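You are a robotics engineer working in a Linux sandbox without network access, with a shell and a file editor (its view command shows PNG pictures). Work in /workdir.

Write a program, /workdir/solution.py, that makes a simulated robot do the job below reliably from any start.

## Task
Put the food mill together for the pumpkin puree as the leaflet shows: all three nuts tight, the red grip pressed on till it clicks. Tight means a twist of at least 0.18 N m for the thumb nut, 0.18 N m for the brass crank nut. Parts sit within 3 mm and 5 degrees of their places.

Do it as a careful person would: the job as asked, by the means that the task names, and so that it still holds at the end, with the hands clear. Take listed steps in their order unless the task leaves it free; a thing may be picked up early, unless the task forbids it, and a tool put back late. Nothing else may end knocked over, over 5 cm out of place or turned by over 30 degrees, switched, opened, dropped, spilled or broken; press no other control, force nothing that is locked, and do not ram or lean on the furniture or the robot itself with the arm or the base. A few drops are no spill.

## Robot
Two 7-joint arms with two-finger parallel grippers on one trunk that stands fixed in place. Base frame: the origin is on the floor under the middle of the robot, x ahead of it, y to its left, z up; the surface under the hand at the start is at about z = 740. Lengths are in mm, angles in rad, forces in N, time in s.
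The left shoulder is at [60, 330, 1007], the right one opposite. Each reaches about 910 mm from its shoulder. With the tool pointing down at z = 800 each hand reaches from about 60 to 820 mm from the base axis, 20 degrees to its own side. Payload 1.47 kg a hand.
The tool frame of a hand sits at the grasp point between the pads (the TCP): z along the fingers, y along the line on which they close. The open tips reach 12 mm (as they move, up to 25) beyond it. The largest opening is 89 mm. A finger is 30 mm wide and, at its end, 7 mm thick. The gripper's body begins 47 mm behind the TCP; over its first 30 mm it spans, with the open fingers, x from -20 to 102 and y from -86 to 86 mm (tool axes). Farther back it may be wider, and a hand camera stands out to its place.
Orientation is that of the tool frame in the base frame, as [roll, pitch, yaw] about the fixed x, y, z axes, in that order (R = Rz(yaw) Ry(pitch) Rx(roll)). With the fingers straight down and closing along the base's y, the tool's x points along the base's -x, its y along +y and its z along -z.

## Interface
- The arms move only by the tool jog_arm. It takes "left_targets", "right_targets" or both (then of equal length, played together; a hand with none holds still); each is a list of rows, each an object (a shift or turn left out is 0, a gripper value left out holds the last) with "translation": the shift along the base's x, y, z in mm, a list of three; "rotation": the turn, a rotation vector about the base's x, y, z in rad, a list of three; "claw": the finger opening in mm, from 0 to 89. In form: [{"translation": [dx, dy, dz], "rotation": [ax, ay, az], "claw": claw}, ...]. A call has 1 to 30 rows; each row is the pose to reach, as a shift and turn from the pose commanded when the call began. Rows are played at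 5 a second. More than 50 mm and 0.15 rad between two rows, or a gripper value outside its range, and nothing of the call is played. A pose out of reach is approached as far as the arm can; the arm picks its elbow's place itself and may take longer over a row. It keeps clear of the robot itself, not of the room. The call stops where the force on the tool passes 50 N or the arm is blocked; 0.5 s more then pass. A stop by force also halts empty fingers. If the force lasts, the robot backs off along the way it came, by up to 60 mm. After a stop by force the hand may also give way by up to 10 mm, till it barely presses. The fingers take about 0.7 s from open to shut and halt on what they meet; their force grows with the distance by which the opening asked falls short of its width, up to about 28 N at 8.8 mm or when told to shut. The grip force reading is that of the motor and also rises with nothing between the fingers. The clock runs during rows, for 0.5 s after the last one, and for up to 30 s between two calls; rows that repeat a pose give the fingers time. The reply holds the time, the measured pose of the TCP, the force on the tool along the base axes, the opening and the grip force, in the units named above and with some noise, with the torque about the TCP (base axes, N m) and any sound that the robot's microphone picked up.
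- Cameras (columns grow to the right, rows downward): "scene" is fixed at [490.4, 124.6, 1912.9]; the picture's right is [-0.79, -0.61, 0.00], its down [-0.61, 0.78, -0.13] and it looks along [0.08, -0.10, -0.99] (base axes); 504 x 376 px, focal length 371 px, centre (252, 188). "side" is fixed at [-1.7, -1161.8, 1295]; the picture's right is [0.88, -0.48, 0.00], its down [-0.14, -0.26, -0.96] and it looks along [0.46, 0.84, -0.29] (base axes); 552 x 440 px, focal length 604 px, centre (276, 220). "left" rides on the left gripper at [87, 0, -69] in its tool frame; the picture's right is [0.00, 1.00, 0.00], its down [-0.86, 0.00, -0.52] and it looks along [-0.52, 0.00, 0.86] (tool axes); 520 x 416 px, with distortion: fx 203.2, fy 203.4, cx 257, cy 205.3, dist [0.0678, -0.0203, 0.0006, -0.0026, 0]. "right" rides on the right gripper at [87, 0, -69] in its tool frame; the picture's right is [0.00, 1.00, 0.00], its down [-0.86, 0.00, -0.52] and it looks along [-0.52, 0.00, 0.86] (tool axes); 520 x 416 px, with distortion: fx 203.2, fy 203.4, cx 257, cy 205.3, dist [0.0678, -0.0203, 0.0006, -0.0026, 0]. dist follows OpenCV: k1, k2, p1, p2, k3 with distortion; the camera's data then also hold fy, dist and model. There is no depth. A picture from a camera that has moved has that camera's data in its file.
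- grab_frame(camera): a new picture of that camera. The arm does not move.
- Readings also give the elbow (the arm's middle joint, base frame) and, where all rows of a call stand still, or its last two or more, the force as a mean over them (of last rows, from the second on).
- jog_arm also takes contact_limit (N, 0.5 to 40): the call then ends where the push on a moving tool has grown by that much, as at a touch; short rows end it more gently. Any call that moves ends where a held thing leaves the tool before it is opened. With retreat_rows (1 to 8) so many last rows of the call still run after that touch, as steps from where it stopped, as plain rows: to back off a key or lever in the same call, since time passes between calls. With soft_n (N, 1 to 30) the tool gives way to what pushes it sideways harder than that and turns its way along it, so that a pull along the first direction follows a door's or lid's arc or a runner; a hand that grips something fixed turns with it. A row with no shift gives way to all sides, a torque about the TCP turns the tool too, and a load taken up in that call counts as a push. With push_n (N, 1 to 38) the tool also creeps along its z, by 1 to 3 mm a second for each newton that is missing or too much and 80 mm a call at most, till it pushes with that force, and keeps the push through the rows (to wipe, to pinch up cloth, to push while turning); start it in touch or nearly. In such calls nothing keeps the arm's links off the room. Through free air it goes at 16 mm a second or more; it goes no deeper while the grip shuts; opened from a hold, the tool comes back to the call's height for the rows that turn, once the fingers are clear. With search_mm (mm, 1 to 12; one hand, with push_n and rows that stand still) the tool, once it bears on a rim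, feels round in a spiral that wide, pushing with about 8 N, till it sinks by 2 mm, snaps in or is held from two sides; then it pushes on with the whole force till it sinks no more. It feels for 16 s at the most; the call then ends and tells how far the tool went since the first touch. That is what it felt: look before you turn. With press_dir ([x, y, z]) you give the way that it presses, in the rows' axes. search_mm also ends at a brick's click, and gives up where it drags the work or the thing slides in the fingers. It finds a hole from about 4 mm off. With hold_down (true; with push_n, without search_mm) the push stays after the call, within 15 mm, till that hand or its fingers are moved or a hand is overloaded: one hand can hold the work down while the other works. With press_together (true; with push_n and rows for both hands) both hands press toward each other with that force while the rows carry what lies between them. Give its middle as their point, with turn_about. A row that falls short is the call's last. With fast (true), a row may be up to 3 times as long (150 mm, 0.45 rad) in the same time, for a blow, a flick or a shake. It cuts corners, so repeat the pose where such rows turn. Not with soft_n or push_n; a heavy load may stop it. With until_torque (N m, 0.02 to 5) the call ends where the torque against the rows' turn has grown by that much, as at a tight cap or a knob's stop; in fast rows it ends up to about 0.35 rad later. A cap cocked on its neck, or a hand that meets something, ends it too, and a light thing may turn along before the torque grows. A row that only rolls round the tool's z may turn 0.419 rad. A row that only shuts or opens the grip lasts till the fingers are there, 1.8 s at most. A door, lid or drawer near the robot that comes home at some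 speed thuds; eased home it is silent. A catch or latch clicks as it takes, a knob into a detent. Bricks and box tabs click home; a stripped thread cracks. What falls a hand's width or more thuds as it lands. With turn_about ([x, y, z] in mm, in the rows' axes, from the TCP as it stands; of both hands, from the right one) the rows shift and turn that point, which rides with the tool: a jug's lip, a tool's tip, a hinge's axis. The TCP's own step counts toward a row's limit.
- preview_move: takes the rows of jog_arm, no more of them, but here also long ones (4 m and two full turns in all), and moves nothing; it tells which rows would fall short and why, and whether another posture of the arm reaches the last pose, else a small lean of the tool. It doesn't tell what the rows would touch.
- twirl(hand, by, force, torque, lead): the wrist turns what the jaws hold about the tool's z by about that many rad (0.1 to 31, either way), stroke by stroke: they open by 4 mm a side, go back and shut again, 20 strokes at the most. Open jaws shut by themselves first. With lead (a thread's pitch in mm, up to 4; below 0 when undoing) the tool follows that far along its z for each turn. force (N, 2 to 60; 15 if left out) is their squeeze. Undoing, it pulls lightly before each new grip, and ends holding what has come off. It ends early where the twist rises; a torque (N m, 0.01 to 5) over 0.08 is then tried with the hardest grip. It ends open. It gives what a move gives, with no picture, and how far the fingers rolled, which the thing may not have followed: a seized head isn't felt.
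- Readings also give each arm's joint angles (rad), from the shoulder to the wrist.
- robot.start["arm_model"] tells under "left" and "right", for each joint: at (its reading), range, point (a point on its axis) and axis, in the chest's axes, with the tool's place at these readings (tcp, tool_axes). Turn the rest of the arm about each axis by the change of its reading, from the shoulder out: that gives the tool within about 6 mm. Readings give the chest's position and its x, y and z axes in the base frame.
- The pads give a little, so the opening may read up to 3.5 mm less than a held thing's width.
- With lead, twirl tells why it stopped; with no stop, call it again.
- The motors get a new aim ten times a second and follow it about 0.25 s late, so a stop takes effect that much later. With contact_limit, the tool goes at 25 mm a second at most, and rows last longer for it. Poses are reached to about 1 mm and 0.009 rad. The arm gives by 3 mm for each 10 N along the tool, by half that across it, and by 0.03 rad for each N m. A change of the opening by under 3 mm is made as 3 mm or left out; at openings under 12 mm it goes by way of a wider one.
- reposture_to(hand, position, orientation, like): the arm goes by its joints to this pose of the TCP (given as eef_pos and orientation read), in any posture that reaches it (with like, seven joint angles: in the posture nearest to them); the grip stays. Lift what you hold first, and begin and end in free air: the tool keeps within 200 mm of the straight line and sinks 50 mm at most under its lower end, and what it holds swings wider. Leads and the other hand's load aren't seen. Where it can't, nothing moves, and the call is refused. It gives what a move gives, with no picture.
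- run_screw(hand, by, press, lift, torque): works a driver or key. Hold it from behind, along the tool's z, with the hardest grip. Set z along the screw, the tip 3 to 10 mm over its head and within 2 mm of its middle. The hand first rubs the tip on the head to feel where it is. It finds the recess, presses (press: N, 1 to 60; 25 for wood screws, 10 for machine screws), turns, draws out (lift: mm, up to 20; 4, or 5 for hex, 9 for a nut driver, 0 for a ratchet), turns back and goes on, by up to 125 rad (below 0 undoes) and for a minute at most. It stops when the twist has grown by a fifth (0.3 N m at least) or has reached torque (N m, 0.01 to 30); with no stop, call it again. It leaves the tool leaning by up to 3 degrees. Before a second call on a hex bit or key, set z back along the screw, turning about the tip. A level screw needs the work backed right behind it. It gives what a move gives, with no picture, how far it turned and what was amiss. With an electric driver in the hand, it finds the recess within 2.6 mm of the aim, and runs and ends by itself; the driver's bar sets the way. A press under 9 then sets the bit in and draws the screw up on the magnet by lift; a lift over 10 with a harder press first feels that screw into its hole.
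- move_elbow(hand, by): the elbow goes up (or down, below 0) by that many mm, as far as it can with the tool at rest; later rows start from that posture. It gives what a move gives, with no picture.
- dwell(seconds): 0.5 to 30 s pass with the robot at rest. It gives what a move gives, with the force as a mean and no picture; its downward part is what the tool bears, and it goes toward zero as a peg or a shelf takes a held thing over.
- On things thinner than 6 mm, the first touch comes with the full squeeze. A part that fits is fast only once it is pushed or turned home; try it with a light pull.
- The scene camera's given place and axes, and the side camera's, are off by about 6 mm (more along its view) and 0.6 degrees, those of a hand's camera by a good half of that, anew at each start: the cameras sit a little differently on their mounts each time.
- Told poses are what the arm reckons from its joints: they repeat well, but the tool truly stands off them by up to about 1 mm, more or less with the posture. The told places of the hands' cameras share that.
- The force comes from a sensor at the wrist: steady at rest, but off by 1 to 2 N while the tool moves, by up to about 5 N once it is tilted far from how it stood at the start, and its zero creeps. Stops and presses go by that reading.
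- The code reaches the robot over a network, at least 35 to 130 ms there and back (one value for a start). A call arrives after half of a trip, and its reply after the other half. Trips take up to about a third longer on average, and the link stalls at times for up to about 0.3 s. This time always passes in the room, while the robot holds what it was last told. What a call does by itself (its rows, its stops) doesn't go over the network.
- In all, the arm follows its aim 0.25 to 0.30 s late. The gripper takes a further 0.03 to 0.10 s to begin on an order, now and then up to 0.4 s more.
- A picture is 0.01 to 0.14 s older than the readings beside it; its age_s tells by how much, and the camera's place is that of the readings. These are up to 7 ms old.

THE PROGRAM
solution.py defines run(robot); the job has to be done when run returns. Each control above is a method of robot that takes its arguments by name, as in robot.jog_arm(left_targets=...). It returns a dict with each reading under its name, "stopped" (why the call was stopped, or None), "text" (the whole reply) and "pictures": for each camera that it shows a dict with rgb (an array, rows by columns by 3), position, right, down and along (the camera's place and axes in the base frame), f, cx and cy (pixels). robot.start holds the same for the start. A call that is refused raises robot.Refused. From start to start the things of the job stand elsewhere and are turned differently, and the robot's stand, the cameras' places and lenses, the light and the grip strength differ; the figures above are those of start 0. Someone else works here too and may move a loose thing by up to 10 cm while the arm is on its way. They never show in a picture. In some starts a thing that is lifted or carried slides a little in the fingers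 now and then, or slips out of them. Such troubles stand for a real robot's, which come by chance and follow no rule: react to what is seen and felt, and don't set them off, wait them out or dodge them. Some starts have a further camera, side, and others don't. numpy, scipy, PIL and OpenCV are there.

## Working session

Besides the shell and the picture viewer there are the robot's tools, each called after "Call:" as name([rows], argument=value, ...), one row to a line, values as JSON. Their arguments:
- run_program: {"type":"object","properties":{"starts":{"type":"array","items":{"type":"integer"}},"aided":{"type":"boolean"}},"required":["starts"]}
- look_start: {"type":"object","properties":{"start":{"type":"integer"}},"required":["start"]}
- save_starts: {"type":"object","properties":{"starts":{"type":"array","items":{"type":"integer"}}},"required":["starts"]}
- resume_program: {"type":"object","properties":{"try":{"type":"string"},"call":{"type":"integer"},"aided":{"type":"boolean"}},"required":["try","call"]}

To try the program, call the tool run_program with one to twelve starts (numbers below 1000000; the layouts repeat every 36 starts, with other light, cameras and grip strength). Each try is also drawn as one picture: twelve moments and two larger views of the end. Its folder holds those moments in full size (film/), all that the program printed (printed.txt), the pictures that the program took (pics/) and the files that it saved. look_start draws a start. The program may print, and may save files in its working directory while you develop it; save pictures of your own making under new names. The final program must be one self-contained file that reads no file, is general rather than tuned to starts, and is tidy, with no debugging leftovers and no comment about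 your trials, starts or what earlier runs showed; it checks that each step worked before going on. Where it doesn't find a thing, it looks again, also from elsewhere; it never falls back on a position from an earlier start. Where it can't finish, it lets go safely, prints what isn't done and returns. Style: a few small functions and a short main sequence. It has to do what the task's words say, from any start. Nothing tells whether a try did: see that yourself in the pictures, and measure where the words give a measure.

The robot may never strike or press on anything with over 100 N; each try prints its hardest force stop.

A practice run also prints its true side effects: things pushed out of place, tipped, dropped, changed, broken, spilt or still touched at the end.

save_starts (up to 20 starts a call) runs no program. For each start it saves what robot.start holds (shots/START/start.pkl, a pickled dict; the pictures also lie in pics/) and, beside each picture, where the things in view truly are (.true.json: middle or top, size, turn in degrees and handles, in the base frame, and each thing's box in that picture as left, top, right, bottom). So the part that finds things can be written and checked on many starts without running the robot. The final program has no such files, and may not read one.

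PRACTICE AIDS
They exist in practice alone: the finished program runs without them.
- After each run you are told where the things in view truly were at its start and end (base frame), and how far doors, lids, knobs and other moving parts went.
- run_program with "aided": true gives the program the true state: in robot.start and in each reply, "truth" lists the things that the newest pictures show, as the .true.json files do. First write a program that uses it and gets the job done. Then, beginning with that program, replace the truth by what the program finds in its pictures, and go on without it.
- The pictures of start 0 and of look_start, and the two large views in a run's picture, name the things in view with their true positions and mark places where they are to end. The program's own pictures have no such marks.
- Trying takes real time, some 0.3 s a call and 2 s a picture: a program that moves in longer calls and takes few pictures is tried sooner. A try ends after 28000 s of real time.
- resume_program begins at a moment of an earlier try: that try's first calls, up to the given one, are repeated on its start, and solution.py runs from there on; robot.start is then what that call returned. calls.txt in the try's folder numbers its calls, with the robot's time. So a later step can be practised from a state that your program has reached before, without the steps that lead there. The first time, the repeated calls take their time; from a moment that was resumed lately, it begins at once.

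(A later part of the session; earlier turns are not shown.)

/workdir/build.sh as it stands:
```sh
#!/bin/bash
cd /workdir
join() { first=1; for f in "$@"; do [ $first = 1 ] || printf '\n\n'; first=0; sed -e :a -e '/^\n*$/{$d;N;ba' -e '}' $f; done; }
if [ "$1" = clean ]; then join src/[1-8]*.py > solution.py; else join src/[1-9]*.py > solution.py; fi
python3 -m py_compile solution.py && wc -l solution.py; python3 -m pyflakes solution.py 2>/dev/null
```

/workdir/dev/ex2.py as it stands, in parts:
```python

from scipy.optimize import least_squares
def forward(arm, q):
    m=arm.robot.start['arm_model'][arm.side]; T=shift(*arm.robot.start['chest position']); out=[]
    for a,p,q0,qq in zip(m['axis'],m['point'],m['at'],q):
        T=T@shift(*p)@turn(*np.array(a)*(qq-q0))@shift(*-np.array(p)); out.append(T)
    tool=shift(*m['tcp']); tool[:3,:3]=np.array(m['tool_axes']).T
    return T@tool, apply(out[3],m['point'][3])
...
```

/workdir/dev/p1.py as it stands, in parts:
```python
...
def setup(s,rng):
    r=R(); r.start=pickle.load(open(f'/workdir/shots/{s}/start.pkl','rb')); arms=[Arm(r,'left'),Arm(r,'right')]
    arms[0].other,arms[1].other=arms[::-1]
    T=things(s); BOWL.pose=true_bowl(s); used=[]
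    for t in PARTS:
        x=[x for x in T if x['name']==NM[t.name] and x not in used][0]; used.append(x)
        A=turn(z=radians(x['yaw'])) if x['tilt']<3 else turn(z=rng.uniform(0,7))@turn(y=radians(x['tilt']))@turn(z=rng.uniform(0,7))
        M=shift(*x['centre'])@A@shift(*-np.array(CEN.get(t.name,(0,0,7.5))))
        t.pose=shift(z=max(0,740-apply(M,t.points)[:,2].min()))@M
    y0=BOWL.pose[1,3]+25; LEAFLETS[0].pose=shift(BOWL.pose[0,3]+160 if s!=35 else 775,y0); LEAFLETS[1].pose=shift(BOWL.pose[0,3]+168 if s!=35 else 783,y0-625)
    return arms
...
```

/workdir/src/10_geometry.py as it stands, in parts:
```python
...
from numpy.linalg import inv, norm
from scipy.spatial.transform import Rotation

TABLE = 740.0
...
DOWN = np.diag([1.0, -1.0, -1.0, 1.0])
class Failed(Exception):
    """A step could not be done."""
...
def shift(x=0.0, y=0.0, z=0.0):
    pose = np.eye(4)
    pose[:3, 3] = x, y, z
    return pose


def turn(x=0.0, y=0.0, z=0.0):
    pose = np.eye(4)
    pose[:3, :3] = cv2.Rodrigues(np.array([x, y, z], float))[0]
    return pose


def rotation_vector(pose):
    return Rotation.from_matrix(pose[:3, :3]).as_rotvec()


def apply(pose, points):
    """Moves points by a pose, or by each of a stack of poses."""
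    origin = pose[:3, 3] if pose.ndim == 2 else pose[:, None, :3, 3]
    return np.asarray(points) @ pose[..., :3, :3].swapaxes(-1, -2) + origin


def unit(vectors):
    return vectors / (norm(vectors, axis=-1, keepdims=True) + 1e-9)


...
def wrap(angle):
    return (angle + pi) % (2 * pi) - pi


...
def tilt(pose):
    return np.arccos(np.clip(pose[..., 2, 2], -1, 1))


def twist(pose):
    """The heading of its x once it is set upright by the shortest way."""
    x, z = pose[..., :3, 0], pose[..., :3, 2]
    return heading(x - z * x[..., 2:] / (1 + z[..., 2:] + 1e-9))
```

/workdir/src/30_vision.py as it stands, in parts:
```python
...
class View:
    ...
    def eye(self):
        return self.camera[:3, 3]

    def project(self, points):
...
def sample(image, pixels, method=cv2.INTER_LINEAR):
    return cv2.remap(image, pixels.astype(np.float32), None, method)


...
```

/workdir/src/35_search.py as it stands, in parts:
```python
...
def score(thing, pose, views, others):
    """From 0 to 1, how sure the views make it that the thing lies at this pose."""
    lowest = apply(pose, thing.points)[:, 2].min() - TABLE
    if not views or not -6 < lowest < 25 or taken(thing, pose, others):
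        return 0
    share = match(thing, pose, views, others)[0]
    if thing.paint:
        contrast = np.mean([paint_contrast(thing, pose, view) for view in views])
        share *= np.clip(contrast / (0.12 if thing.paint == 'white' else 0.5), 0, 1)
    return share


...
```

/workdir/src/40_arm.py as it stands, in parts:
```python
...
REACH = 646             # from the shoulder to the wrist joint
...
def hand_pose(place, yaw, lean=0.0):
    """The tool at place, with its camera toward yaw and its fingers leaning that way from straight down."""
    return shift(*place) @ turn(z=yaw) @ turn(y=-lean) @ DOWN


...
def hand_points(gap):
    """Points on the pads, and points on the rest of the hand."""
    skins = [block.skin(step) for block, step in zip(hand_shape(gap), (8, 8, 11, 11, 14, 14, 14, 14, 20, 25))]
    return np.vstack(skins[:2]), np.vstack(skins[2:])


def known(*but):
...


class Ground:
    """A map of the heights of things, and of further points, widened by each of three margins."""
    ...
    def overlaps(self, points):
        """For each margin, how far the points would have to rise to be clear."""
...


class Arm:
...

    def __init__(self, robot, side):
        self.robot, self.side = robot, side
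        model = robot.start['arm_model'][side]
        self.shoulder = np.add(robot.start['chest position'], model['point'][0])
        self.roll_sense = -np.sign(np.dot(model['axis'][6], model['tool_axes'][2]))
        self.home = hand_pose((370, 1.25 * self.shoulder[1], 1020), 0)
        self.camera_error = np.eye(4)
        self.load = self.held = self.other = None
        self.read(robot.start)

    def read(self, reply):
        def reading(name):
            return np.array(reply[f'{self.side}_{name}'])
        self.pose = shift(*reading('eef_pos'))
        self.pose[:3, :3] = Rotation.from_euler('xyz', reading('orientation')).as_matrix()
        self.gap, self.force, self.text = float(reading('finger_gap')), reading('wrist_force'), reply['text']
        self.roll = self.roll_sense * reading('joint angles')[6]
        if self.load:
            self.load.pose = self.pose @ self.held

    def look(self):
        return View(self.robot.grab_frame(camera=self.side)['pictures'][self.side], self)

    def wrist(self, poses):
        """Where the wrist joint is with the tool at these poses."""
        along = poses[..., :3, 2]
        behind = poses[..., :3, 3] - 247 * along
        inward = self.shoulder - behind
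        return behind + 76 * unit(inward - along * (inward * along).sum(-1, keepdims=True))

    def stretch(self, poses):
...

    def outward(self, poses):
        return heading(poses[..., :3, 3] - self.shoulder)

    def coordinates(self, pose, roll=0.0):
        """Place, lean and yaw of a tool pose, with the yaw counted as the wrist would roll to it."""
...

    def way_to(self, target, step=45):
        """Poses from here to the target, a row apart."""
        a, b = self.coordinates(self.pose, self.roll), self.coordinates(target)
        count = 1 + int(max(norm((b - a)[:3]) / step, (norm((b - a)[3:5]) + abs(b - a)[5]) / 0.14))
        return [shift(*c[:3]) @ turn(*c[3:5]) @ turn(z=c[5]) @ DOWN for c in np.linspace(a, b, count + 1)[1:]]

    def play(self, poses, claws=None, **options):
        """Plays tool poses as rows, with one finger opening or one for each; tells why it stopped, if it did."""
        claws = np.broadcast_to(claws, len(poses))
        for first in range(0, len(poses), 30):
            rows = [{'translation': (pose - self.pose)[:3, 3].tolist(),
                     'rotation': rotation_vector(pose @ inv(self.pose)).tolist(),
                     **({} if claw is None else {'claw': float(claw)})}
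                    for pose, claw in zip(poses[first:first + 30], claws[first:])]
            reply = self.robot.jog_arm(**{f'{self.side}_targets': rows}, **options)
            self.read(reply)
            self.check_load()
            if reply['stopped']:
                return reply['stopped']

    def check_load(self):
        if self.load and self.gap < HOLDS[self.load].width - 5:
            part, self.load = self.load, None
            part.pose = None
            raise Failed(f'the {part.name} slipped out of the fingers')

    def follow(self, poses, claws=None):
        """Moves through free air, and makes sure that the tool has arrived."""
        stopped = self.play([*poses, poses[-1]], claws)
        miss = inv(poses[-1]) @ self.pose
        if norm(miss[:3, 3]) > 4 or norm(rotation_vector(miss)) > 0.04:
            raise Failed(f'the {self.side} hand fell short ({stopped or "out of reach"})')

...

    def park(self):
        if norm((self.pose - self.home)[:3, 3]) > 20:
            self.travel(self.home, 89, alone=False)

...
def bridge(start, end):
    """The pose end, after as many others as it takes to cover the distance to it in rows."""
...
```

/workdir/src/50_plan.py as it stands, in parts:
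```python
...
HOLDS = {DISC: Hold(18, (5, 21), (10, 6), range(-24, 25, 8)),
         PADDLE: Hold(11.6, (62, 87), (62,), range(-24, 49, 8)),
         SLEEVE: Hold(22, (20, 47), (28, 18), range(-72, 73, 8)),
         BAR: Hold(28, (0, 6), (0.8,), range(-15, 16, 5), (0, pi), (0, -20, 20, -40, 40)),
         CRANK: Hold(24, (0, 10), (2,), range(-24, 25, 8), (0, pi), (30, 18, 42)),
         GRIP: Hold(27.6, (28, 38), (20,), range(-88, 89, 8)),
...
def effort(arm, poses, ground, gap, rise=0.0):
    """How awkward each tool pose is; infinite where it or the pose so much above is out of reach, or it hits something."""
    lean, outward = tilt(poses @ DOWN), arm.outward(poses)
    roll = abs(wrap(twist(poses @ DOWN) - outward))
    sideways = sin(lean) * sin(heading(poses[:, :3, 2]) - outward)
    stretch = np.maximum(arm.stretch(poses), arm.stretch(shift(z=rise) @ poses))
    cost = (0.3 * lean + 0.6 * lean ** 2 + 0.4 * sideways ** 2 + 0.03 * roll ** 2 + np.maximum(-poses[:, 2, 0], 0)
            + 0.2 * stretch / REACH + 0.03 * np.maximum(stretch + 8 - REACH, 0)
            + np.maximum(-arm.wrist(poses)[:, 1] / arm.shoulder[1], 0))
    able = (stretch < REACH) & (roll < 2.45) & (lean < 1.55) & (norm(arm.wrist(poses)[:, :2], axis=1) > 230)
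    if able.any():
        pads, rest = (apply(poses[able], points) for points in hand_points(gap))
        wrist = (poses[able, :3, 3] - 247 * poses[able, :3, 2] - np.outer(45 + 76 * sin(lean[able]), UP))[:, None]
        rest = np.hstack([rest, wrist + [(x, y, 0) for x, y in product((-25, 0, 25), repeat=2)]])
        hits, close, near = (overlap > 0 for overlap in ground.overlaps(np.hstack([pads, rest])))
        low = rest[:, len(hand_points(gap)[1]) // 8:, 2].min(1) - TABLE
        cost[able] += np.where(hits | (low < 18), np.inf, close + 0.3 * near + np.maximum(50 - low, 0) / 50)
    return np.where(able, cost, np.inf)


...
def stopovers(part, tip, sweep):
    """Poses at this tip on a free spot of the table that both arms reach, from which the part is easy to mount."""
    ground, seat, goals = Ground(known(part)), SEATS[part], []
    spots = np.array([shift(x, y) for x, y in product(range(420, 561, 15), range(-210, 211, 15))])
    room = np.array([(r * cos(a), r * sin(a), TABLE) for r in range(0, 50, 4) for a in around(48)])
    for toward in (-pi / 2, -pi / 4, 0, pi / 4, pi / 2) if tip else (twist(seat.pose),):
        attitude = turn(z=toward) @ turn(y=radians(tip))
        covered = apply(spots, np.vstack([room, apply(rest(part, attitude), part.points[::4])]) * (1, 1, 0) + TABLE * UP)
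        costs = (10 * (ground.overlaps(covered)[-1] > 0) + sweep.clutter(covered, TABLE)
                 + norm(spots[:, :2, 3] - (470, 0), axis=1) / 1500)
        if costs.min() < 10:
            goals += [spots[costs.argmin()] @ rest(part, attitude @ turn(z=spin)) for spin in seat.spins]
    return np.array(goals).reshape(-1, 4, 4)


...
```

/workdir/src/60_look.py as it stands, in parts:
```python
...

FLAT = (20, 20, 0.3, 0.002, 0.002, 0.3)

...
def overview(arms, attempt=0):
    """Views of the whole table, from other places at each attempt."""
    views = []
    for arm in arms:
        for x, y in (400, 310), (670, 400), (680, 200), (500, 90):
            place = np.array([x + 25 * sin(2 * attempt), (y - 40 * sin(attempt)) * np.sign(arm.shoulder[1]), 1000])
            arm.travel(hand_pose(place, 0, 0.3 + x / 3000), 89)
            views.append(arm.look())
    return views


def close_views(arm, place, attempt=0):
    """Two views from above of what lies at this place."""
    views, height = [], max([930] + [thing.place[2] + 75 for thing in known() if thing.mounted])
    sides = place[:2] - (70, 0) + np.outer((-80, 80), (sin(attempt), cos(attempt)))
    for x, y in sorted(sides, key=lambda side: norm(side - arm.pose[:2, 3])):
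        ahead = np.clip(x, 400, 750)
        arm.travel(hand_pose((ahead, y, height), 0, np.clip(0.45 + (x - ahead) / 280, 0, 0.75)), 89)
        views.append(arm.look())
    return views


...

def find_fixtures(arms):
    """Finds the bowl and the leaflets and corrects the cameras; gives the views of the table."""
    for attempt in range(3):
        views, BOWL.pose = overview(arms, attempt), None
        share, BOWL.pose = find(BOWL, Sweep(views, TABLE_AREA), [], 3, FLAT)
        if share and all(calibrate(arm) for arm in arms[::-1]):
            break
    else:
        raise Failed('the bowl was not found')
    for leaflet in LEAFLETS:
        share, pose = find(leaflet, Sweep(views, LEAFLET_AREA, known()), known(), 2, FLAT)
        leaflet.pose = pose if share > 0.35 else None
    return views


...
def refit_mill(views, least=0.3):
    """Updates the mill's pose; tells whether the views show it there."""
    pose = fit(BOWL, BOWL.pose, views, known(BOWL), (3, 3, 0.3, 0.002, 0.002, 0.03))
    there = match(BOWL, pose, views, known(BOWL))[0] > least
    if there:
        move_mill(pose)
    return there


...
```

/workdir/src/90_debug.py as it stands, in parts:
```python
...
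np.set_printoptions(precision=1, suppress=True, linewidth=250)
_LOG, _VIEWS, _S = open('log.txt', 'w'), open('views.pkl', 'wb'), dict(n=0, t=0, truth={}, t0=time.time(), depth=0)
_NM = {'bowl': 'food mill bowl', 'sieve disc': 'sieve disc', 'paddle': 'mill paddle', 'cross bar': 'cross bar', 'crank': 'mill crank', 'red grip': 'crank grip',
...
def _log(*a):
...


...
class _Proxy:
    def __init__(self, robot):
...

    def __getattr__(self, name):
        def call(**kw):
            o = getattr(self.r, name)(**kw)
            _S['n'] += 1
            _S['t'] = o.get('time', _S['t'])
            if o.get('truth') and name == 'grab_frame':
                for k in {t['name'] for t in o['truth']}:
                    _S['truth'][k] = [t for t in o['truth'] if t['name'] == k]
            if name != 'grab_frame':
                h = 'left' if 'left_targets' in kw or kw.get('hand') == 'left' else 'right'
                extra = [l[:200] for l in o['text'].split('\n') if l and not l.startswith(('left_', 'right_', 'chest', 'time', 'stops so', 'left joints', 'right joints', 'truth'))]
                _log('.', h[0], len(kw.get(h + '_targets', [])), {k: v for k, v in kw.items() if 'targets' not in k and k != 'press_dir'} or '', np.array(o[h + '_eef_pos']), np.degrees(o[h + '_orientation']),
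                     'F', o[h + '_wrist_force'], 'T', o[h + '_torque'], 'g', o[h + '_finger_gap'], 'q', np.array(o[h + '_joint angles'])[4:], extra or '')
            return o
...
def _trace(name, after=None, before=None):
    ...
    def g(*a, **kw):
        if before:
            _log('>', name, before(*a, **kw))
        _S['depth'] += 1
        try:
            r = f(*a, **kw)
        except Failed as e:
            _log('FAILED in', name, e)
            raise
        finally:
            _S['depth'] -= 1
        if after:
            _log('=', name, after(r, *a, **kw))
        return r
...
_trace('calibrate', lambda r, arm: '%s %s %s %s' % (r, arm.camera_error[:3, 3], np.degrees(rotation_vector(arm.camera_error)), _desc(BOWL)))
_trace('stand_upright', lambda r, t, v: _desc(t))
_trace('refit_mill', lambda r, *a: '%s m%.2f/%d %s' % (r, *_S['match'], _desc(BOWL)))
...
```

```bash
cd /workdir; python3 - <<'E'
import re
def sub(f,a,b,n=1):
    s=open(f).read(); assert s.count(a)>=1,(f,a); open(f,'w').write(s.replace(a,b) if n==0 else s.replace(a,b,n))
f='src/40_arm.py'
sub('src/10_geometry.py','from scipy.spatial','from scipy.optimize import least_squares\nfrom scipy.spatial')
s=open(f).read()
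a=s.index('    def __init__(self, robot, side):'); b=s.index('    def look(self):')
s=s[:a]+'''    def __init__(self, robot, side):
        self.robot, self.side = robot, side
        self.model = {name: np.array(value) for name, value in robot.start['arm_model'][side].items()}
        self.chest = shift(*robot.start['chest position'])
        self.shoulder = apply(self.chest, self.model['point'][0])
        self.roll_sense = -np.sign(self.model['axis'][6] @ self.model['tool_axes'][2])
        self.home = hand_pose((310, self.shoulder[1], 1060), 0)
        self.wall = abs(self.shoulder[1]) + 150     # the y that it keeps short of; at first no more than it needs
        self.camera_error = np.eye(4)
        self.load = self.held = self.other = None
        self.read(robot.start)

    def read(self, reply):
        def reading(name):
            return np.array(reply[f'{self.side}_{name}'])
        self.pose = shift(*reading('eef_pos'))
        self.pose[:3, :3] = Rotation.from_euler('xyz', reading('orientation')).as_matrix()
        self.gap, self.force, self.joints = float(reading('finger_gap')), reading('wrist_force'), reading('joint angles')
        self.text = reply['text']
        if self.load:
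            self.load.pose = self.pose @ self.held
            if self.gap < HOLDS[self.load].width - 5:
                part, self.load.pose, self.load = self.load, None, None
                raise Failed(f'the {part.name} slipped out of the fingers')

'''+s[b:]
a=s.index('    def wrist(self, poses):')
s=s[:a]+'''    def forward(self, joints):
        """The tool's pose and the elbow's place at these joint angles."""
        model, links = self.model, [self.chest]
        for point, axis, change in zip(model['point'], model['axis'], joints - model['at']):
            links.append(links[-1] @ shift(*point) @ turn(*axis * change) @ shift(*-point))
        tool = shift(*model['tcp'])
        tool[:3, :3] = model['tool_axes'].T
        return links[-1] @ tool, apply(links[4], model['point'][3])

    def posture(self, pose):
        """Joint angles for a tool pose, with the elbow up and away from the wall."""
        def misses(joints):
            tool, elbow = self.forward(joints)
            return np.r_[(tool - pose)[:3, 3], 300 * rotation_vector(tool @ inv(pose)),
                         3 * joints[2], joints[4], 0.1 * max(elbow[1] + 175 - self.wall, 0)]
        outward = self.outward(pose)
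        roll = np.clip(wrap(twist(pose @ DOWN) - outward), -3, 3)
        start = outward * self.model['axis'][0, 2], 0.1, 0, 2, 0, 1.2 - tilt(pose @ DOWN), self.roll_sense * roll
        return least_squares(misses, start, bounds=self.model['range'].T, ftol=1e-4).x

'''+s[a:]
s=s.replace('''    def outward(self, poses):''','''    def room(self, poses, body):
        """How far the wrist, and points that ride with the tool, keep off the wall."""
        return self.wall - np.maximum(apply(poses, body)[..., 1].max(-1), self.wrist(poses)[..., 1] + 100)

    def outward(self, poses):''')
s=s.replace('self.coordinates(self.pose, self.roll)','self.coordinates(self.pose, self.roll_sense * self.joints[6])')
s=s.replace('            self.check_load()\n','')
a=s.index('    def check_load(self):'); b=s.index('    def follow(self')
s=s[:a]+s[b:]
a=s.index('    def follow(self'); b=s.index('    def park(self):')
s=s[:a]+'''    def follow(self, poses, claw=None):
        """Moves through free air."""
        self.confirm(poses[-1], self.play([*poses, poses[-1]], claw))

    def confirm(self, target, stopped):
        miss = inv(target) @ self.pose
        if norm(miss[:3, 3]) > 4 or norm(rotation_vector(miss)) > 0.04:
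            raise Failed(f'the {self.side} hand fell short ({stopped or "out of reach"})')

    def feel(self, target, limit=4):
        """Moves slowly toward the target; tells whether it touched something on the way."""
        return bool(self.play([*self.way_to(target, 3.5), target], contact_limit=limit))

    def travel(self, target, claw=None, alone=True):
        """Moves up, over all things and down to the target. To be alone, it has the other arm make room first."""
        if alone:
            self.other.park()
        load = [apply(self.held, self.load.points[::5])] if self.load else []
        body = np.vstack([*hand_points(20), *hand_points(round(max(self.gap, 20))), *load])
        ground = Ground(known(self.load), apply(self.other.pose, hand_points(89)[1]))

        def lack(poses):
            points = apply(poses, body)
            return np.maximum(ground.overlaps(points)[-1], TABLE + 70 - points[..., 2].min(1))

        way = np.array([self.pose, *self.way_to(target)])
        heights = way[:, 2, 3] + np.maximum(lack(way) + 25, 0)
        for index, pose in enumerate(way):
            pose[2, 3] = min(heights[:index + 3].max(), heights[max(index - 2, 0):].max())
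            while self.stretch(pose) > REACH + 2:
                pose[:2, 3] += 2 * unit(self.shoulder[:2] - pose[:2, 3])
            if 0 < index < len(way) - 1:
                pose[1, 3] -= max(20 - self.room(pose, body), 0)
        if norm(way[0] - self.pose) > 3:
            self.follow(self.way_to(way[0]))
        self.swing(way[1:], lambda poses: np.maximum(lack(poses) + 10, 12 - self.room(poses, body)))
        if norm((target - self.pose)[:3, 3]) > 3 or abs((claw or self.gap) - self.gap) > 2:
            self.follow(self.way_to(target), claw)

    def swing(self, way, danger):
        """Goes by the joints to the end of the way; by stages, where it would stray into danger."""
        joints = self.posture(way[-1])
        dangers = danger(np.array([self.forward(between)[0] for between in np.linspace(self.joints, joints, 15)]))
        if len(way) > 1 and dangers.max() > max(0, dangers[0], dangers[-1]) + 1:
            self.swing(way[:len(way) // 2], danger)
            self.swing(way[len(way) // 2:], danger)
            return
        try:
            reply = self.robot.reposture_to(hand=self.side, position=way[-1, :3, 3].tolist(), like=joints.tolist(),
                                            orientation=Rotation.from_matrix(way[-1, :3, :3]).as_euler('xyz').tolist())
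        except self.robot.Refused:
            self.follow([pose for start, end in zip([self.pose, *way], way) for pose in bridge(start, end)])
        else:
            self.read(reply)
            self.confirm(way[-1], reply['stopped'])

'''+s[b:]
s=s.replace("self.travel(self.home, 89, alone=False)","self.travel(self.home, alone=False)")
open(f,'w').write(s)

f='src/50_plan.py'
sub(f,"""    able = (stretch < REACH) & (roll < 2.45) & (lean < 1.55) & (norm(arm.wrist(poses)[:, :2], axis=1) > 230)
""","""    able = ((stretch < REACH) & (roll < 2.45) & (lean < 1.55) & (norm(arm.wrist(poses)[:, :2], axis=1) > 230)
            & (poses[:, 1, 3] / arm.shoulder[1] > -0.7))
""")
sub(f,"""        cost[able] += np.where(hits | (low < 18), np.inf, close + 0.3 * near + np.maximum(50 - low, 0) / 50)
""","""        room = np.minimum(low - 10, arm.room(poses[able], hand_points(gap)[1]))
        cost[able] += np.where(hits | (room < 8), np.inf, close + 0.3 * near + np.maximum(1 - room / 40, 0))
""")
sub(f,"range(-210, 211, 15)","range(-180, 181, 15)")

f='src/60_look.py'
sub(f,"FLAT = (20, 20, 0.3, 0.002, 0.002, 0.3)","FLAT = (20, 20, 0.01, 1e-5, 1e-5, 0.3)")
sub(f,"(400, 310), (670, 400), (680, 200), (500, 90)","(400, 300), (670, 320), (680, 150), (480, 70)")
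sub(f,"(y - 40 * sin(attempt))","(y - 40 * sin(attempt) ** 2)")
sub(f,"        arm.travel(hand_pose((ahead, y, height), 0,","        arm.travel(hand_pose((ahead, min(y, arm.wall - 135), height), 0,")
sub(f,"def find_fixtures(arms):\n    \"\"\"Finds the bowl and the leaflets and corrects","""def find_wall(views):
    \"\"\"The y of the wall on the left: its foot is a dark line all along the table.\"\"\"
    x, y = np.meshgrid(np.arange(420, 950, 6), np.arange(400, 900, 3))
    dips, across = [], np.ones((21, 1))
    for view in views:
        pixels = view.project(np.dstack([x, y, 0 * x + TABLE]))
        light = np.log(sample(view.image.mean(2), pixels) + 15)
        seen = cv2.erode(sample(view.clear, pixels, cv2.INTER_NEAREST), across)
        dips.append(np.ma.masked_where(seen == 0, cv2.morphologyEx(light, cv2.MORPH_BLACKHAT, across)))
    dips = np.ma.hstack(dips)
    darkness = np.ma.median(dips, axis=1).filled(0) * (dips.count(1) > 40)
    return y[darkness.argmax(), 0] if darkness.max() > 0.15 else None


def find_fixtures(arms):
    \"\"\"Finds the wall, the bowl and the leaflets and corrects""")
sub(f,"""        raise Failed('the bowl was not found')
    for leaflet""","""        raise Failed('the bowl was not found')
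    for arm in arms:
        arm.wall = find_wall([view for view in views if view.eye[1] > 0]) or arm.wall
    for leaflet""")
sub(f,"(3, 3, 0.3, 0.002, 0.002, 0.03)","(3, 3, 0.01, 1e-5, 1e-5, 0.03)")
sub('src/35_search.py',"not -6 < lowest < 25","not -9 < lowest < 25")

f='src/90_debug.py'
sub(f,"'q', np.array(o[h + '_joint angles'])[4:], extra or '')","'q', np.array(o[h + '_joint angles']), 'Ey', o[h + '_elbow'][1], extra or '')")
sub(f,"            o = getattr(self.r, name)(**kw)\n","""            try:
                o = getattr(self.r, name)(**kw)
            except self.Refused as e:
                _log('REFUSED', name, str(e)[:300])
                raise
""")
sub(f,"if 'targets' not in k and k != 'press_dir'} or ''","if 'targets' not in k and k not in ('press_dir', 'position', 'orientation', 'like', 'hand')} or ''")
sub(f,"len(kw.get(h + '_targets', [])),","len(kw.get(h + '_targets', [])) or name[:3],")
sub(f,"            _log('FAILED in', name, e)\n","""            _log('FAILED in', name, e)
            if e is not _S.get('last'):
                _S['last'], _S['fails'] = e, _S.get('fails', 0) + 1
            if _S['fails'] >= _MAXFAIL or 'blocked' in str(e):
                raise RuntimeError('dev guard')
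""")
sub(f,"_LOG, _VIEWS,","_MAXFAIL, _MAXWALL = 4, 3000\n_LOG, _VIEWS,")
sub(f,"            _S['n'] += 1\n","            _S['n'] += 1\n            if time.time() - _S['t0'] > _MAXWALL:\n                raise RuntimeError('dev guard: time')\n")
sub(f,"_trace('stand_upright'","_trace('find_wall', lambda r, v: r)\n_trace('stand_upright'")
E
./build.sh; grep -n "wall" dev/p1.py; sed -i 's/    T=things(s); BOWL.pose=true_bowl(s); used=\[\]/    T=things(s); BOWL.pose=true_bowl(s); used=[]\n    for a in arms: a.wall=BOWL.pose[1,3]+600/' dev/p1.py
export OMP_NUM_THREADS=1 OPENBLAS_NUM_THREADS=1
(python3 dev/p1.py $(seq 0 17) > /tmp/pa.txt 2>&1 &) ; timeout 550 python3 dev/p1.py $(seq 18 35) > /tmp/pb.txt 2>&1; cat /tmp/pa.txt /tmp/pb.txt
```

```text
1514 solution.py
0 dis L0.7(7>7) | pad R0.3(0>0) | sle R0.6(0>0) | bar L1.2(0>0) | nut R0.8(7>7) arcr37/0 | nut R0.7(7>7) arcl37/0 | cra L1.5(0>0) | nut R0.6(7>7) arcl37/0 hold r lean72 az74 arc23/0 | gri L3.9(11>72)/via82 L1.4(18>1) R2.1(17>72) 11s
1 dis L0.7(7>7) | pad R0.3(0>0) | sle NONE/via90 NONE !!!!! | bar L2.0(4>4) | nut R0.8(7>7) arcr37/0 | nut R0.7(7>7) arcl37/0 | cra L1.8(15>15) | nut R1.1(24>24) arcr37/0 hold r lean72 az90 arc19/16 | gri L2.6(19>64) 9s
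2 dis L0.7(7>7) | pad R0.4(0>0) | sle NONE/via90 NONE !!!!! | bar L1.2(0>0) | nut R0.9(15>15) arcr37/0 | nut R0.7(7>7) arcl37/0 | cra L1.3(0>0) | nut R1.1(24>23) arcl37/0 hold r lean64 az90 arc14/0 | gri L2.2(17>72) 10s
3 dis L0.7(7>8) | pad R0.4(0>0) | sle R0.7(0>0) | bar L1.2(0>0) | nut R0.6(7>7) arcl37/0 | nut R1.1(7>8) arcl37/0 | cra L1.3(0>0) | nut R0.9(7>8) arcl37/0 hold r lean72 az59 arc25/0 | gri L2.3(14>72) 8s
4 dis L0.7(7>7) | pad R0.3(0>0) | sle R0.4(0>0) | bar L1.2(0>0) | nut R0.7(0>0) arcr37/0 | nut R1.4(32>31) arcl37/0 | cra L1.3(4>0) | nut R2.8(18>72) arcl37/0 hold r lean72 az60 arc24/0 | gri L2.5(15>72) 7s
5 dis L0.7(7>7) | pad R0.5(7>7) | sle R1.1(24>23) | bar L1.2(0>0) | nut R0.9(31>0) arcr37/0 | nut R1.2(24>24) arcl37/0 | cra L1.5(0>0) | nut L0.9(7>7) arcl37/0 hold r lean72 az74 arc24/0 | gri L2.4(12>72) 7s
6 dis R0.7(7>8) | pad R0.5(0>0) | sle R0.6(0>0) | bar L1.2(0>0) | nut R0.7(7>7) arcr37/0 | nut R1.0(16>16) arcl37/0 | cra L2.3(7>8) | nut R1.3(32>32) arcr37/0 hold r lean80 az74 arc23/8 | gri L2.6(35>48) 8s
7 dis R0.7(7>8) | pad R0.3(0>0) | sle R0.6(0>0) | bar L1.3(0>0) | nut R0.8(8>8) arcr37/0 | nut R1.4(32>32) arcl37/0 | cra L1.9(1>16) | nut R0.9(7>8) arcr37/0 hold r lean72 az89 arc21/16 | gri L3.1(15>88) 7s
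8 dis L0.7(7>7) | pad R0.3(0>0) | sle R0.3(0>0) | bar L1.2(0>0) | nut R0.8(7>7) arcr37/0 | nut R0.9(7>7) arcl37/0 | cra L1.1(10>0) | nut R0.7(0>0) arcl37/0 hold r lean72 az74 arc23/0 | gri R2.6(13>80) 8s
9 dis L0.7(7>7) | pad NONE/via0 R1.3(32>32) L0.3(0>0) | sle L0.4(0>0) | bar L1.3(0>0) | nut R0.8(7>7) arcr37/0 | nut R1.0(24>23) arcl37/0 | cra L1.2(17>0) | nut R0.8(7>7) arcl37/0 hold r lean72 az74 arc24/0 | gri L3.1(12>80) 8s
10 dis L0.8(7>7) | pad R0.5(0>0) | sle R0.7(0>0) | bar L2.0(4>4) | nut R1.4(7>7) arcr37/0 | nut R0.7(7>7) arcl37/0 | cra L1.8(15>15) | nut R3.7(15>88)/via90 R1.7(15>15) R2.4(17>80) arcr37/0 hold r lean72 az90 arc19/16 | gri L2.6(13>72) 7s
11 dis L0.7(7>8) | pad R0.3(0>0) | sle R0.6(0>0) | bar L1.2(0>0) | nut R0.8(7>8) arcr37/0 | nut R0.9(7>8) arcl37/0 | cra L1.7(0>0) | nut R0.7(7>8) arcl37/0 hold r lean72 az75 arc23/0 | gri L2.2(14>72) 7s
12 dis L0.7(7>7) | pad R0.4(7>7) | sle L0.9(15>15) | bar L1.3(0>0) | nut R0.8(8>7) arcr37/0 | nut R1.2(24>24) arcl37/0 | cra L0.9(0>0) | nut R0.8(7>7) arcl37/0 hold r lean72 az74 arc24/0 | gri L2.3(14>72) 7s
13 dis L0.7(7>7) | pad R0.3(0>0) | sle R0.6(0>0) | bar L1.2(0>0) | nut R0.7(8>7) arcr37/0 | nut R1.0(7>7) arcl37/0 | cra L1.3(0>0) | nut R1.5(32>32) arcl37/0 hold r lean64 az90 arc14/0 | gri L2.2(17>80) 7s
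14 dis L0.7(7>7) | pad R1.0(18>24) | sle R1.7(40>40) | bar L1.3(0>0) | nut L1.0(16>15) arcr18/16 | nut L1.6(40>40) arcl37/0 | cra L1.9(7>7) | nut L0.8(8>7) arcl23/8 hold r lean80 az74 arc23/8 | gri L2.8(5>88) 8s
15 dis L0.7(7>7) | pad R0.4(11>0) | sle R0.4(0>0) | bar L1.2(0>0) | nut R0.9(7>7) arcr37/0 | nut R1.2(24>24) arcl37/0 | cra L1.3(0>0) | nut R0.8(7>7) arcl37/0 hold r lean72 az60 arc24/0 | gri R2.2(16>72) 10s
16 dis R0.7(7>7) | pad R0.3(0>0) | sle R0.6(0>0) | bar L1.5(0>0) | nut R0.8(10>24) arcr37/0 | nut R0.7(8>8) arcl37/0 | cra NONE/via0 L1.9(0>0) R1.3(0>0) | nut R1.3(24>24) arcr37/0 hold r lean72 az93 arc19/16 | gri L2.4(13>72) 7s
17 dis L0.7(7>8) | pad R0.3(0>0) | sle R0.7(0>0) | bar L1.2(0>0) | nut R1.6(40>40) arcr37/0 | nut R1.0(7>8) arcl37/0 | cra L1.4(0>0) | nut R0.8(7>8) arcl37/0 hold r lean72 az75 arc23/0 | gri L2.3(10>80) 8s
18 dis L0.7(7>7) | pad R0.4(0>0) | sle L0.6(0>0) | bar L1.2(0>0) | nut R0.8(7>7) arcl37/0 | nut R0.9(15>15) arcl37/0 | cra L0.9(10>0) | nut R0.6(8>8) arcl37/0 hold r lean72 az60 arc25/0 | gri L2.3(22>64) 9s
19 dis L0.7(7>7) | pad R0.7(7>7) | sle L0.6(0>0) | bar L1.2(0>0) | nut R0.7(8>8) arcl37/0 | nut R1.9(40>40) arcl37/0 | cra L1.3(0>0) | nut R0.8(15>15) arcl37/0 hold r lean72 az60 arc25/0 | gri R2.4(18>80) 7s
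20 dis R0.7(7>7) | pad R0.3(0>0) | sle R0.9(7>7) | bar NONE/via0 L1.6(0>0) R1.6(0>0) | nut R1.4(24>23) arcr37/0 | nut R0.7(7>7) arcl37/0 | cra NONE/via0 L1.7(0>0) R1.3(0>0) | nut R0.7(7>8) arcr37/0 hold r lean72 az60 arc12/16 | gri L2.4(21>64) 7s
21 dis R0.8(7>7) | pad R0.3(0>0) | sle R0.4(0>0) | bar L1.4(0>0) | nut R1.4(8>7) arcr37/0 | nut R0.7(7>7) arcl37/0 | cra NONE/via0 L1.9(0>0) R1.3(0>0) | nut R1.0(24>24) arcr37/0 hold r lean72 az90 arc19/16 | gri L2.2(22>64) 6s
22 dis L0.7(7>7) | pad R0.4(0>0) | sle R0.8(0>0) | bar L1.3(0>0) | nut R0.6(7>7) arcr37/0 | nut R0.9(15>15) arcl37/0 | cra L0.9(0>0) | nut R1.4(32>32) arcl37/0 hold r lean72 az62 arc24/0 | gri L2.8(59>24) 7s
23 dis L0.7(7>7) | pad R0.3(0>0) | sle R0.3(0>0) | bar L1.5(0>0) | nut R0.9(15>15) arcr37/0 | nut R0.8(7>7) arcl37/0 | cra L1.0(0>0) | nut R1.0(16>16) arcl37/0 hold r lean72 az60 arc24/0 | gri L2.3(16>72) 8s
24 dis L0.7(7>8) | pad R0.4(10>0) | sle R0.8(7>8) | bar L1.2(0>0) | nut R0.9(7>8) arcr37/0 | nut R1.2(24>24) arcl37/0 | cra NONE/via0 L2.6(7>8) L1.3(0>0) | nut R0.8(15>16) arcl37/0 hold r lean72 az75 arc24/0 | gri L2.6(13>72) 6s
25 dis L0.7(7>7) | pad R0.3(0>0) | sle R0.4(0>0) | bar L2.0(4>4) | nut R0.8(7>7) arcr37/0 | nut R2.4(8>23) arcl37/0 | cra NONE/via0 L1.5(0>0) R1.3(0>0) | nut R0.6(7>7) arcr37/0 hold r lean72 az90 arc19/16 | gri L2.2(18>72) 6s
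26 dis L0.7(7>7) | pad R0.3(0>0) | sle R0.8(7>7) | bar L1.2(0>0) | nut R1.6(40>39) arcr37/0 | nut R1.5(32>32) arcl37/0 | cra L1.8(7>7) | nut R0.7(7>7) arcl37/0 hold r lean72 az74 arc24/0 | gri L2.8(59>24) 7s
27 dis L0.7(7>7) | pad R0.3(0>0) | sle R0.6(0>0) | bar L1.2(0>0) | nut R0.9(7>7) arcr37/0 | nut R1.0(7>7) arcl37/0 | cra L1.2(0>0) | nut R0.7(7>7) arcl37/0 hold r lean64 az90 arc14/0 | gri L4.3(20>80)/via82 L1.2(20>14) L2.6(17>72) 8s
28 dis L0.7(8>8) | pad R0.3(0>0) | sle R0.7(0>0) | bar L1.3(0>0) | nut R0.7(0>0) arcr37/0 | nut R0.7(0>0) arcl37/0 | cra L1.1(0>0) | nut R0.9(7>8) arcl37/0 hold r lean72 az73 arc23/0 | gri L2.4(5>80) 10s
29 dis R0.8(7>7) | pad R0.3(0>0) | sle R0.6(0>0) | bar L1.3(0>0) | nut R0.8(7>7) arcr37/0 | nut R0.9(7>7) arcl37/0 | cra L1.9(7>7) | nut R1.0(15>15) arcr37/0 hold r lean80 az77 arc21/8 | gri L5.2(21>80)/via82 L1.6(21>1) R2.1(17>72) 10s
30 dis R0.7(8>7) | pad R0.4(0>0) | sle R1.1(24>24) | bar L1.6(4>4) | nut R0.8(7>7) arcr37/0 | nut R2.8(26>64) arcl37/0 | cra L2.2(15>15) | nut R0.7(7>7) arcr37/0 hold r lean72 az90 arc19/16 | gri L5.3(8>88)/via82 L1.6(8>16) R2.1(17>72) 7s
31 dis L0.7(7>8) | pad R0.3(0>0) | sle R0.7(0>0) | bar L1.2(0>0) | nut R0.8(7>8) arcr37/0 | nut R0.7(7>8) arcl37/0 | cra L1.4(0>0) | nut R1.3(32>32) arcl37/0 hold r lean72 az75 arc23/0 | gri L0.5(7>8) 7s
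32 dis L0.7(7>7) | pad R0.3(0>0) | sle R0.3(0>0) | bar L1.2(0>0) | nut R1.1(11>39) arcr37/0 | nut R1.0(15>15) arcl37/0 | cra L1.3(6>0) | nut R1.0(11>15) arcl37/0 hold r lean72 az74 arc23/0 | gri L2.7(59>23) 9s
33 dis L0.7(7>7) | pad R0.3(0>0) | sle R0.4(0>0) | bar L1.2(0>0) | nut R0.7(8>7) arcr37/0 | nut R1.0(7>7) arcl37/0 | cra L1.3(0>0) | nut R0.9(7>7) arcl37/0 hold r lean64 az77 arc14/0 | gri L2.7(59>24) 10s
34 dis L0.7(7>7) | pad R0.5(0>0) | sle R3.1(58>32) | bar L1.6(4>4) | nut R1.0(7>7) arcr37/0 | nut R1.1(14>31) arcl37/0 | cra L2.2(15>15) | nut R0.9(7>8) arcr37/0 hold r lean72 az90 arc19/16 | gri L3.1(11>88) 9s
35 dis L0.7(7>7) | pad R0.4(18>0) | sle R0.6(0>0) | bar L1.2(0>0) | nut R0.7(7>7) arcl37/0 | nut R0.8(7>7) arcl37/0 | cra L1.4(13>0) | nut R1.0(16>15) arcl37/0 hold l lean80 az-98 arc7/0 | gri L2.2(18>72) 12s
```

Call:
run_program(starts=[0,7,12,16,23,28], aided=true)

```text
start 0: the program ran to its end; ended at 354 s after 192 calls; force stops 0; side effects: none; picture: runs/017_start0/film.png
truly, at the start (base frame, mm): food mill bowl middle [627.0, -34.0, 806.0], turned -90.0 degrees; sieve disc middle [525.0, 180.0, 750.0], turned -105.0 degrees; mill paddle middle [367.0, -205.0, 794.0], turned -109.0 degrees; bearing sleeve middle [433.0, -41.0, 763.0], turned 40.0 degrees; cross bar middle [705.0, 360.0, 758.0], turned 3.0 degrees; mill crank middle [639.0, 169.0, 752.0], turned 95.0 degrees; thumb nut middle [716.0, -316.0, 755.0], turned -76.0 degrees; thumb nut middle [423.0, -93.0, 747.0], turned -55.0 degrees; brass crank nut middle [588.0, -327.0, 755.0], turned -39.0 degrees; crank grip middle [747.0, 209.0, 753.0], turned -154.0 degrees
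truly, at the end (base frame, mm): food mill bowl middle [628.0, -36.0, 806.0], turned -90.0 degrees; sieve disc middle [617.0, -63.0, 784.0], turned -117.0 degrees; mill paddle middle [621.0, -48.0, 830.0], turned -12.0 degrees; bearing sleeve middle [618.0, -63.0, 830.0], turned 23.0 degrees; cross bar middle [617.0, -62.0, 857.0], turned -90.0 degrees; mill crank middle [639.0, 169.0, 752.0], turned 95.0 degrees; thumb nut middle [716.0, -316.0, 755.0], turned -76.0 degrees; thumb nut middle [618.0, -167.0, 869.0], turned 80.0 degrees; brass crank nut middle [588.0, -327.0, 755.0], turned -39.0 degrees; crank grip middle [748.0, 208.0, 753.0], turned -100.0 degrees; mill parts board middle [598.0, -275.0, 750.0], turned -92.0 degrees; leaflet middle [867.0, -41.0, 873.0], turned -93.0 degrees; clear panel cover middle [605.0, -445.0, 768.0], turned 0.0 degrees
Trying again: the paddle is not where it was.
CRASH 98, in call
    o = getattr(self.r, name)(**kw)
           ~~~~~~~~~~~~^^
Refused: row 1 steps farther than a row can; nothing moved

start 7: the program ran to its end; ended at 514 s after 271 calls; force stops 0; side effects: ml paddle is still touched; picture: runs/017_start7/film.png
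truly, at the start (base frame, mm): food mill bowl middle [627.0, -88.0, 806.0], turned -91.0 degrees; sieve disc middle [437.0, 29.0, 750.0], turned -70.0 degrees; mill paddle middle [565.0, -340.0, 802.0], turned -101.0 degrees; bearing sleeve middle [419.0, -236.0, 763.0], turned 59.0 degrees; cross bar middle [552.0, 313.0, 758.0], turned 32.0 degrees; mill crank middle [661.0, 279.0, 764.0], turned -16.0 degrees; thumb nut middle [879.0, -390.0, 747.0], turned -26.0 degrees; thumb nut middle [445.0, -166.0, 747.0], turned -154.0 degrees; brass crank nut middle [765.0, -439.0, 747.0], turned 10.0 degrees; crank grip middle [615.0, 116.0, 753.0], turned 68.0 degrees; clear panel cover middle [605.0, -495.0, 768.0], turned 0.0 degrees; mill parts board middle [622.0, -323.0, 750.0], turned -92.0 degrees; ribbed rest middle [566.0, 292.0, 747.0], turned -58.0 degrees
truly, at the end (base frame, mm): food mill bowl middle [627.0, -88.0, 806.0], turned -91.0 degrees; sieve disc middle [437.0, 29.0, 750.0], turned -70.0 degrees; mill paddle middle [562.0, -346.0, 802.0], turned -123.0 degrees; bearing sleeve middle [419.0, -236.0, 763.0], turned 59.0 degrees; cross bar middle [552.0, 313.0, 758.0], turned 32.0 degrees; mill crank middle [661.0, 279.0, 764.0], turned -16.0 degrees; thumb nut middle [879.0, -390.0, 747.0], turned -26.0 degrees; thumb nut middle [445.0, -166.0, 747.0], turned -154.0 degrees; brass crank nut middle [765.0, -439.0, 747.0], turned 10.0 degrees; crank grip middle [615.0, 116.0, 753.0], turned 68.0 degrees; mill parts board middle [622.0, -323.0, 750.0], turned -92.0 degrees; clear panel cover middle [605.0, -495.0, 768.0], turned 0.0 degrees; leaflet middle [869.0, -131.0, 873.0], turned -89.0 degrees; ribbed rest middle [566.0, 292.0, 747.0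], turned -58.0 degrees
Trying again: the sieve disc is not where it was.
Trying again: the sieve disc is not where it was.
Trying again: the sieve disc is not where it was.
CRASH 19, in mount
    if carry(arms, part, avoid):
       ~~~~~^^^^^^^^^^^^^^^^^^^
  File "solution.py", line 1205, in carry
    pick(arm, part, grasp, views, avoid)
    ~~~~^^^^^^^^^^^^^^^^^^^^^^^^^^^^^^^^
  File "solution.py", line 1450, in g
    raise RuntimeError('dev guard')
RuntimeError: dev guard

start 12: the program ran to its end; ended at 538 s after 257 calls; force stops 0; side effects: none; picture: runs/017_start12/film.png
truly, at the start (base frame, mm): food mill bowl middle [677.0, 66.0, 806.0], turned -90.0 degrees; sieve disc middle [491.0, 230.0, 750.0], turned -53.0 degrees; mill paddle middle [625.0, -175.0, 802.0], turned -90.0 degrees; bearing sleeve middle [527.0, 79.0, 763.0], turned 148.0 degrees; cross bar middle [659.0, 454.0, 758.0], turned -28.0 degrees; mill crank middle [595.0, 431.0, 767.0], turned -28.0 degrees; thumb nut middle [649.0, -259.0, 747.0], turned -89.0 degrees; thumb nut middle [446.0, -7.0, 747.0], turned 130.0 degrees; brass crank nut middle [447.0, -145.0, 747.0], turned -121.0 degrees; crank grip middle [696.0, 256.0, 753.0], turned 123.0 degrees; ribbed rest middle [647.0, 432.0, 747.0], turned -118.0 degrees
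truly, at the end (base frame, mm): food mill bowl middle [688.0, 66.0, 806.0], turned -95.0 degrees; sieve disc middle [674.0, 41.0, 784.0], turned -77.0 degrees; mill paddle middle [679.0, 55.0, 830.0], turned -18.0 degrees; bearing sleeve middle [675.0, 41.0, 830.0], turned 6.0 degrees; cross bar middle [674.0, 41.0, 857.0], turned -95.0 degrees; mill crank middle [596.0, 432.0, 767.0], turned -27.0 degrees; thumb nut middle [649.0, -259.0, 747.0], turned -89.0 degrees; thumb nut middle [665.0, -64.0, 867.0], turned 92.0 degrees; brass crank nut middle [447.0, -145.0, 747.0], turned -121.0 degrees; crank grip middle [696.0, 256.0, 753.0], turned 123.0 degrees
Trying again: the bowl is not where it was.
Not done: the first thumb nut did not get tight.

start 16: the program ran to its end; ended at 471 s after 221 calls; force stops 0; side effects: none; picture: runs/017_start16/film.png
truly, at the start (base frame, mm): food mill bowl middle [637.0, -91.0, 806.0], turned -87.0 degrees; sieve disc middle [456.0, 12.0, 750.0], turned -92.0 degrees; mill paddle middle [575.0, -356.0, 802.0], turned -163.0 degrees; bearing sleeve middle [424.0, -142.0, 763.0], turned 57.0 degrees; cross bar middle [599.0, 300.0, 758.0], turned -18.0 degrees; mill crank middle [689.0, 168.0, 752.0], turned -176.0 degrees; thumb nut middle [689.0, -351.0, 755.0], turned 169.0 degrees; thumb nut middle [463.0, -277.0, 750.0], turned 7.0 degrees; brass crank nut middle [879.0, -341.0, 747.0], turned -50.0 degrees; crank grip middle [602.0, 130.0, 753.0], turned 29.0 degrees; mill parts board middle [590.0, -337.0, 750.0], turned -97.0 degrees; clear panel cover middle [605.0, -495.0, 768.0], turned 0.0 degrees
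truly, at the end (base frame, mm): food mill bowl middle [642.0, -94.0, 806.0], turned -88.0 degrees; sieve disc middle [632.0, -119.0, 784.0], turned -123.0 degrees; mill paddle middle [639.0, -106.0, 830.0], turned -28.0 degrees; bearing sleeve middle [632.0, -120.0, 830.0], turned -18.0 degrees; cross bar middle [631.0, -120.0, 857.0], turned -88.0 degrees; mill crank middle [689.0, 168.0, 752.0], turned -176.0 degrees; thumb nut middle [634.0, -226.0, 867.0], turned 137.0 degrees; thumb nut middle [463.0, -277.0, 750.0], turned 7.0 degrees; brass crank nut middle [879.0, -341.0, 747.0], turned -50.0 degrees; crank grip middle [601.0, 132.0, 753.0], turned 82.0 degrees; mill parts board middle [590.0, -337.0, 750.0], turned -97.0 degrees; ribbed rest middle [594.0, 282.0, 747.0], turned -109.0 degrees; clear panel cover middle [605.0, -495.0, 768.0], turned 0.0 degrees
Not done: the first thumb nut did not get tight.

start 23: the program ran to its end; ended at 487 s after 287 calls; force stops 0; side effects: none; picture: runs/017_start23/film.png
truly, at the start (base frame, mm): food mill bowl middle [627.0, 15.0, 806.0], turned -90.0 degrees; sieve disc middle [453.0, 170.0, 750.0], turned -100.0 degrees; mill paddle middle [533.0, -234.0, 802.0], turned -90.0 degrees; bearing sleeve middle [464.0, -249.0, 771.0], turned 92.0 degrees; cross bar middle [613.0, 366.0, 758.0], turned 3.0 degrees; mill crank middle [631.0, 320.0, 767.0], turned -168.0 degrees; thumb nut middle [460.0, -68.0, 747.0], turned -13.0 degrees; thumb nut middle [645.0, -279.0, 755.0], turned 83.0 degrees; brass crank nut middle [813.0, -270.0, 747.0], turned 167.0 degrees; crank grip middle [674.0, 455.0, 753.0], turned -145.0 degrees; mill parts board middle [573.0, -234.0, 750.0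], turned -90.0 degrees
truly, at the end (base frame, mm): food mill bowl middle [617.0, 10.0, 806.0], turned -88.0 degrees; sieve disc middle [606.0, -18.0, 784.0], turned -109.0 degrees; mill paddle middle [609.0, -3.0, 830.0], turned -11.0 degrees; bearing sleeve middle [607.0, -17.0, 830.0], turned 13.0 degrees; cross bar middle [605.0, -16.0, 857.0], turned -88.0 degrees; mill crank middle [632.0, 318.0, 767.0], turned -168.0 degrees; thumb nut middle [460.0, -68.0, 747.0], turned -13.0 degrees; thumb nut middle [646.0, -278.0, 755.0], turned 71.0 degrees; brass crank nut middle [813.0, -270.0, 747.0], turned 167.0 degrees; crank grip middle [672.0, 456.0, 753.0], turned 161.0 degrees; mill parts board middle [574.0, -234.0, 750.0], turned -90.0 degrees; clear panel cover middle [605.0, -395.0, 768.0], turned 0.0 degrees; leaflet middle [863.0, -7.0, 873.0], turned -93.0 degrees; leaflet middle [879.0, -610.0, 873.0], turned -90.0 degrees; ribbed rest middle [616.0, 337.0, 747.0], turned -86.0 degrees
Trying again: the sleeve slipped out of the fingers.
Trying again: the bowl is not where it was.
Trying again: the first thumb nut does not go onto its seat.
CRASH    if carry(arms, part, avoid):
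       ~~~~~^^^^^^^^^^^^^^^^^^^
  File "solution.py", line 1207, in carry
    (insert if direct else set_down)(arm, goal)
    ~~~~~~~~~~~~~~~~~~~~~~~~~~~~~~~~^^^^^^^^^^^
  File "solution.py", line 1450, in g
    raise RuntimeError('dev guard')
RuntimeError: dev guard

start 28: the program ran to its end; ended at 532 s after 245 calls; force stops 0; side effects: none; picture: runs/017_start28/film.png
truly, at the start (base frame, mm): food mill bowl middle [619.0, -47.0, 806.0], turned -91.0 degrees; sieve disc middle [576.0, 194.0, 750.0], turned -113.0 degrees; mill paddle middle [529.0, -319.0, 802.0], turned 160.0 degrees; bearing sleeve middle [584.0, -232.0, 771.0], turned -91.0 degrees; cross bar middle [572.0, 367.0, 758.0], turned 2.0 degrees; mill crank middle [528.0, 316.0, 767.0], turned 2.0 degrees; thumb nut middle [672.0, -236.0, 755.0], turned -90.0 degrees; thumb nut middle [672.0, -288.0, 755.0], turned -20.0 degrees; brass crank nut middle [806.0, -350.0, 747.0], turned 110.0 degrees; crank grip middle [725.0, 229.0, 753.0], turned 32.0 degrees; mill parts board middle [572.0, -276.0, 750.0], turned -90.0 degrees; clear panel cover middle [605.0, -445.0, 768.0], turned 0.0 degrees
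truly, at the end (base frame, mm): food mill bowl middle [637.0, -48.0, 806.0], turned -100.0 degrees; sieve disc middle [621.0, -72.0, 784.0], turned -151.0 degrees; mill paddle middle [631.0, -61.0, 830.0], turned -39.0 degrees; bearing sleeve middle [621.0, -73.0, 830.0], turned 28.0 degrees; cross bar middle [622.0, -72.0, 857.0], turned 80.0 degrees; mill crank middle [528.0, 316.0, 767.0], turned 2.0 degrees; thumb nut middle [672.0, -235.0, 755.0], turned -90.0 degrees; thumb nut middle [602.0, -175.0, 867.0], turned -3.0 degrees; brass crank nut middle [806.0, -350.0, 747.0], turned 110.0 degrees; crank grip middle [725.0, 229.0, 753.0], turned 32.0 degrees; ribbed rest middle [573.0, 342.0, 747.0], turned -88.0 degrees; mill parts board middle [572.0, -276.0, 750.0], turned -90.0 degrees; clear panel cover middle [605.0, -445.0, 768.0], turned 0.0 degrees
Not done: the first thumb nut did not get tight.
```

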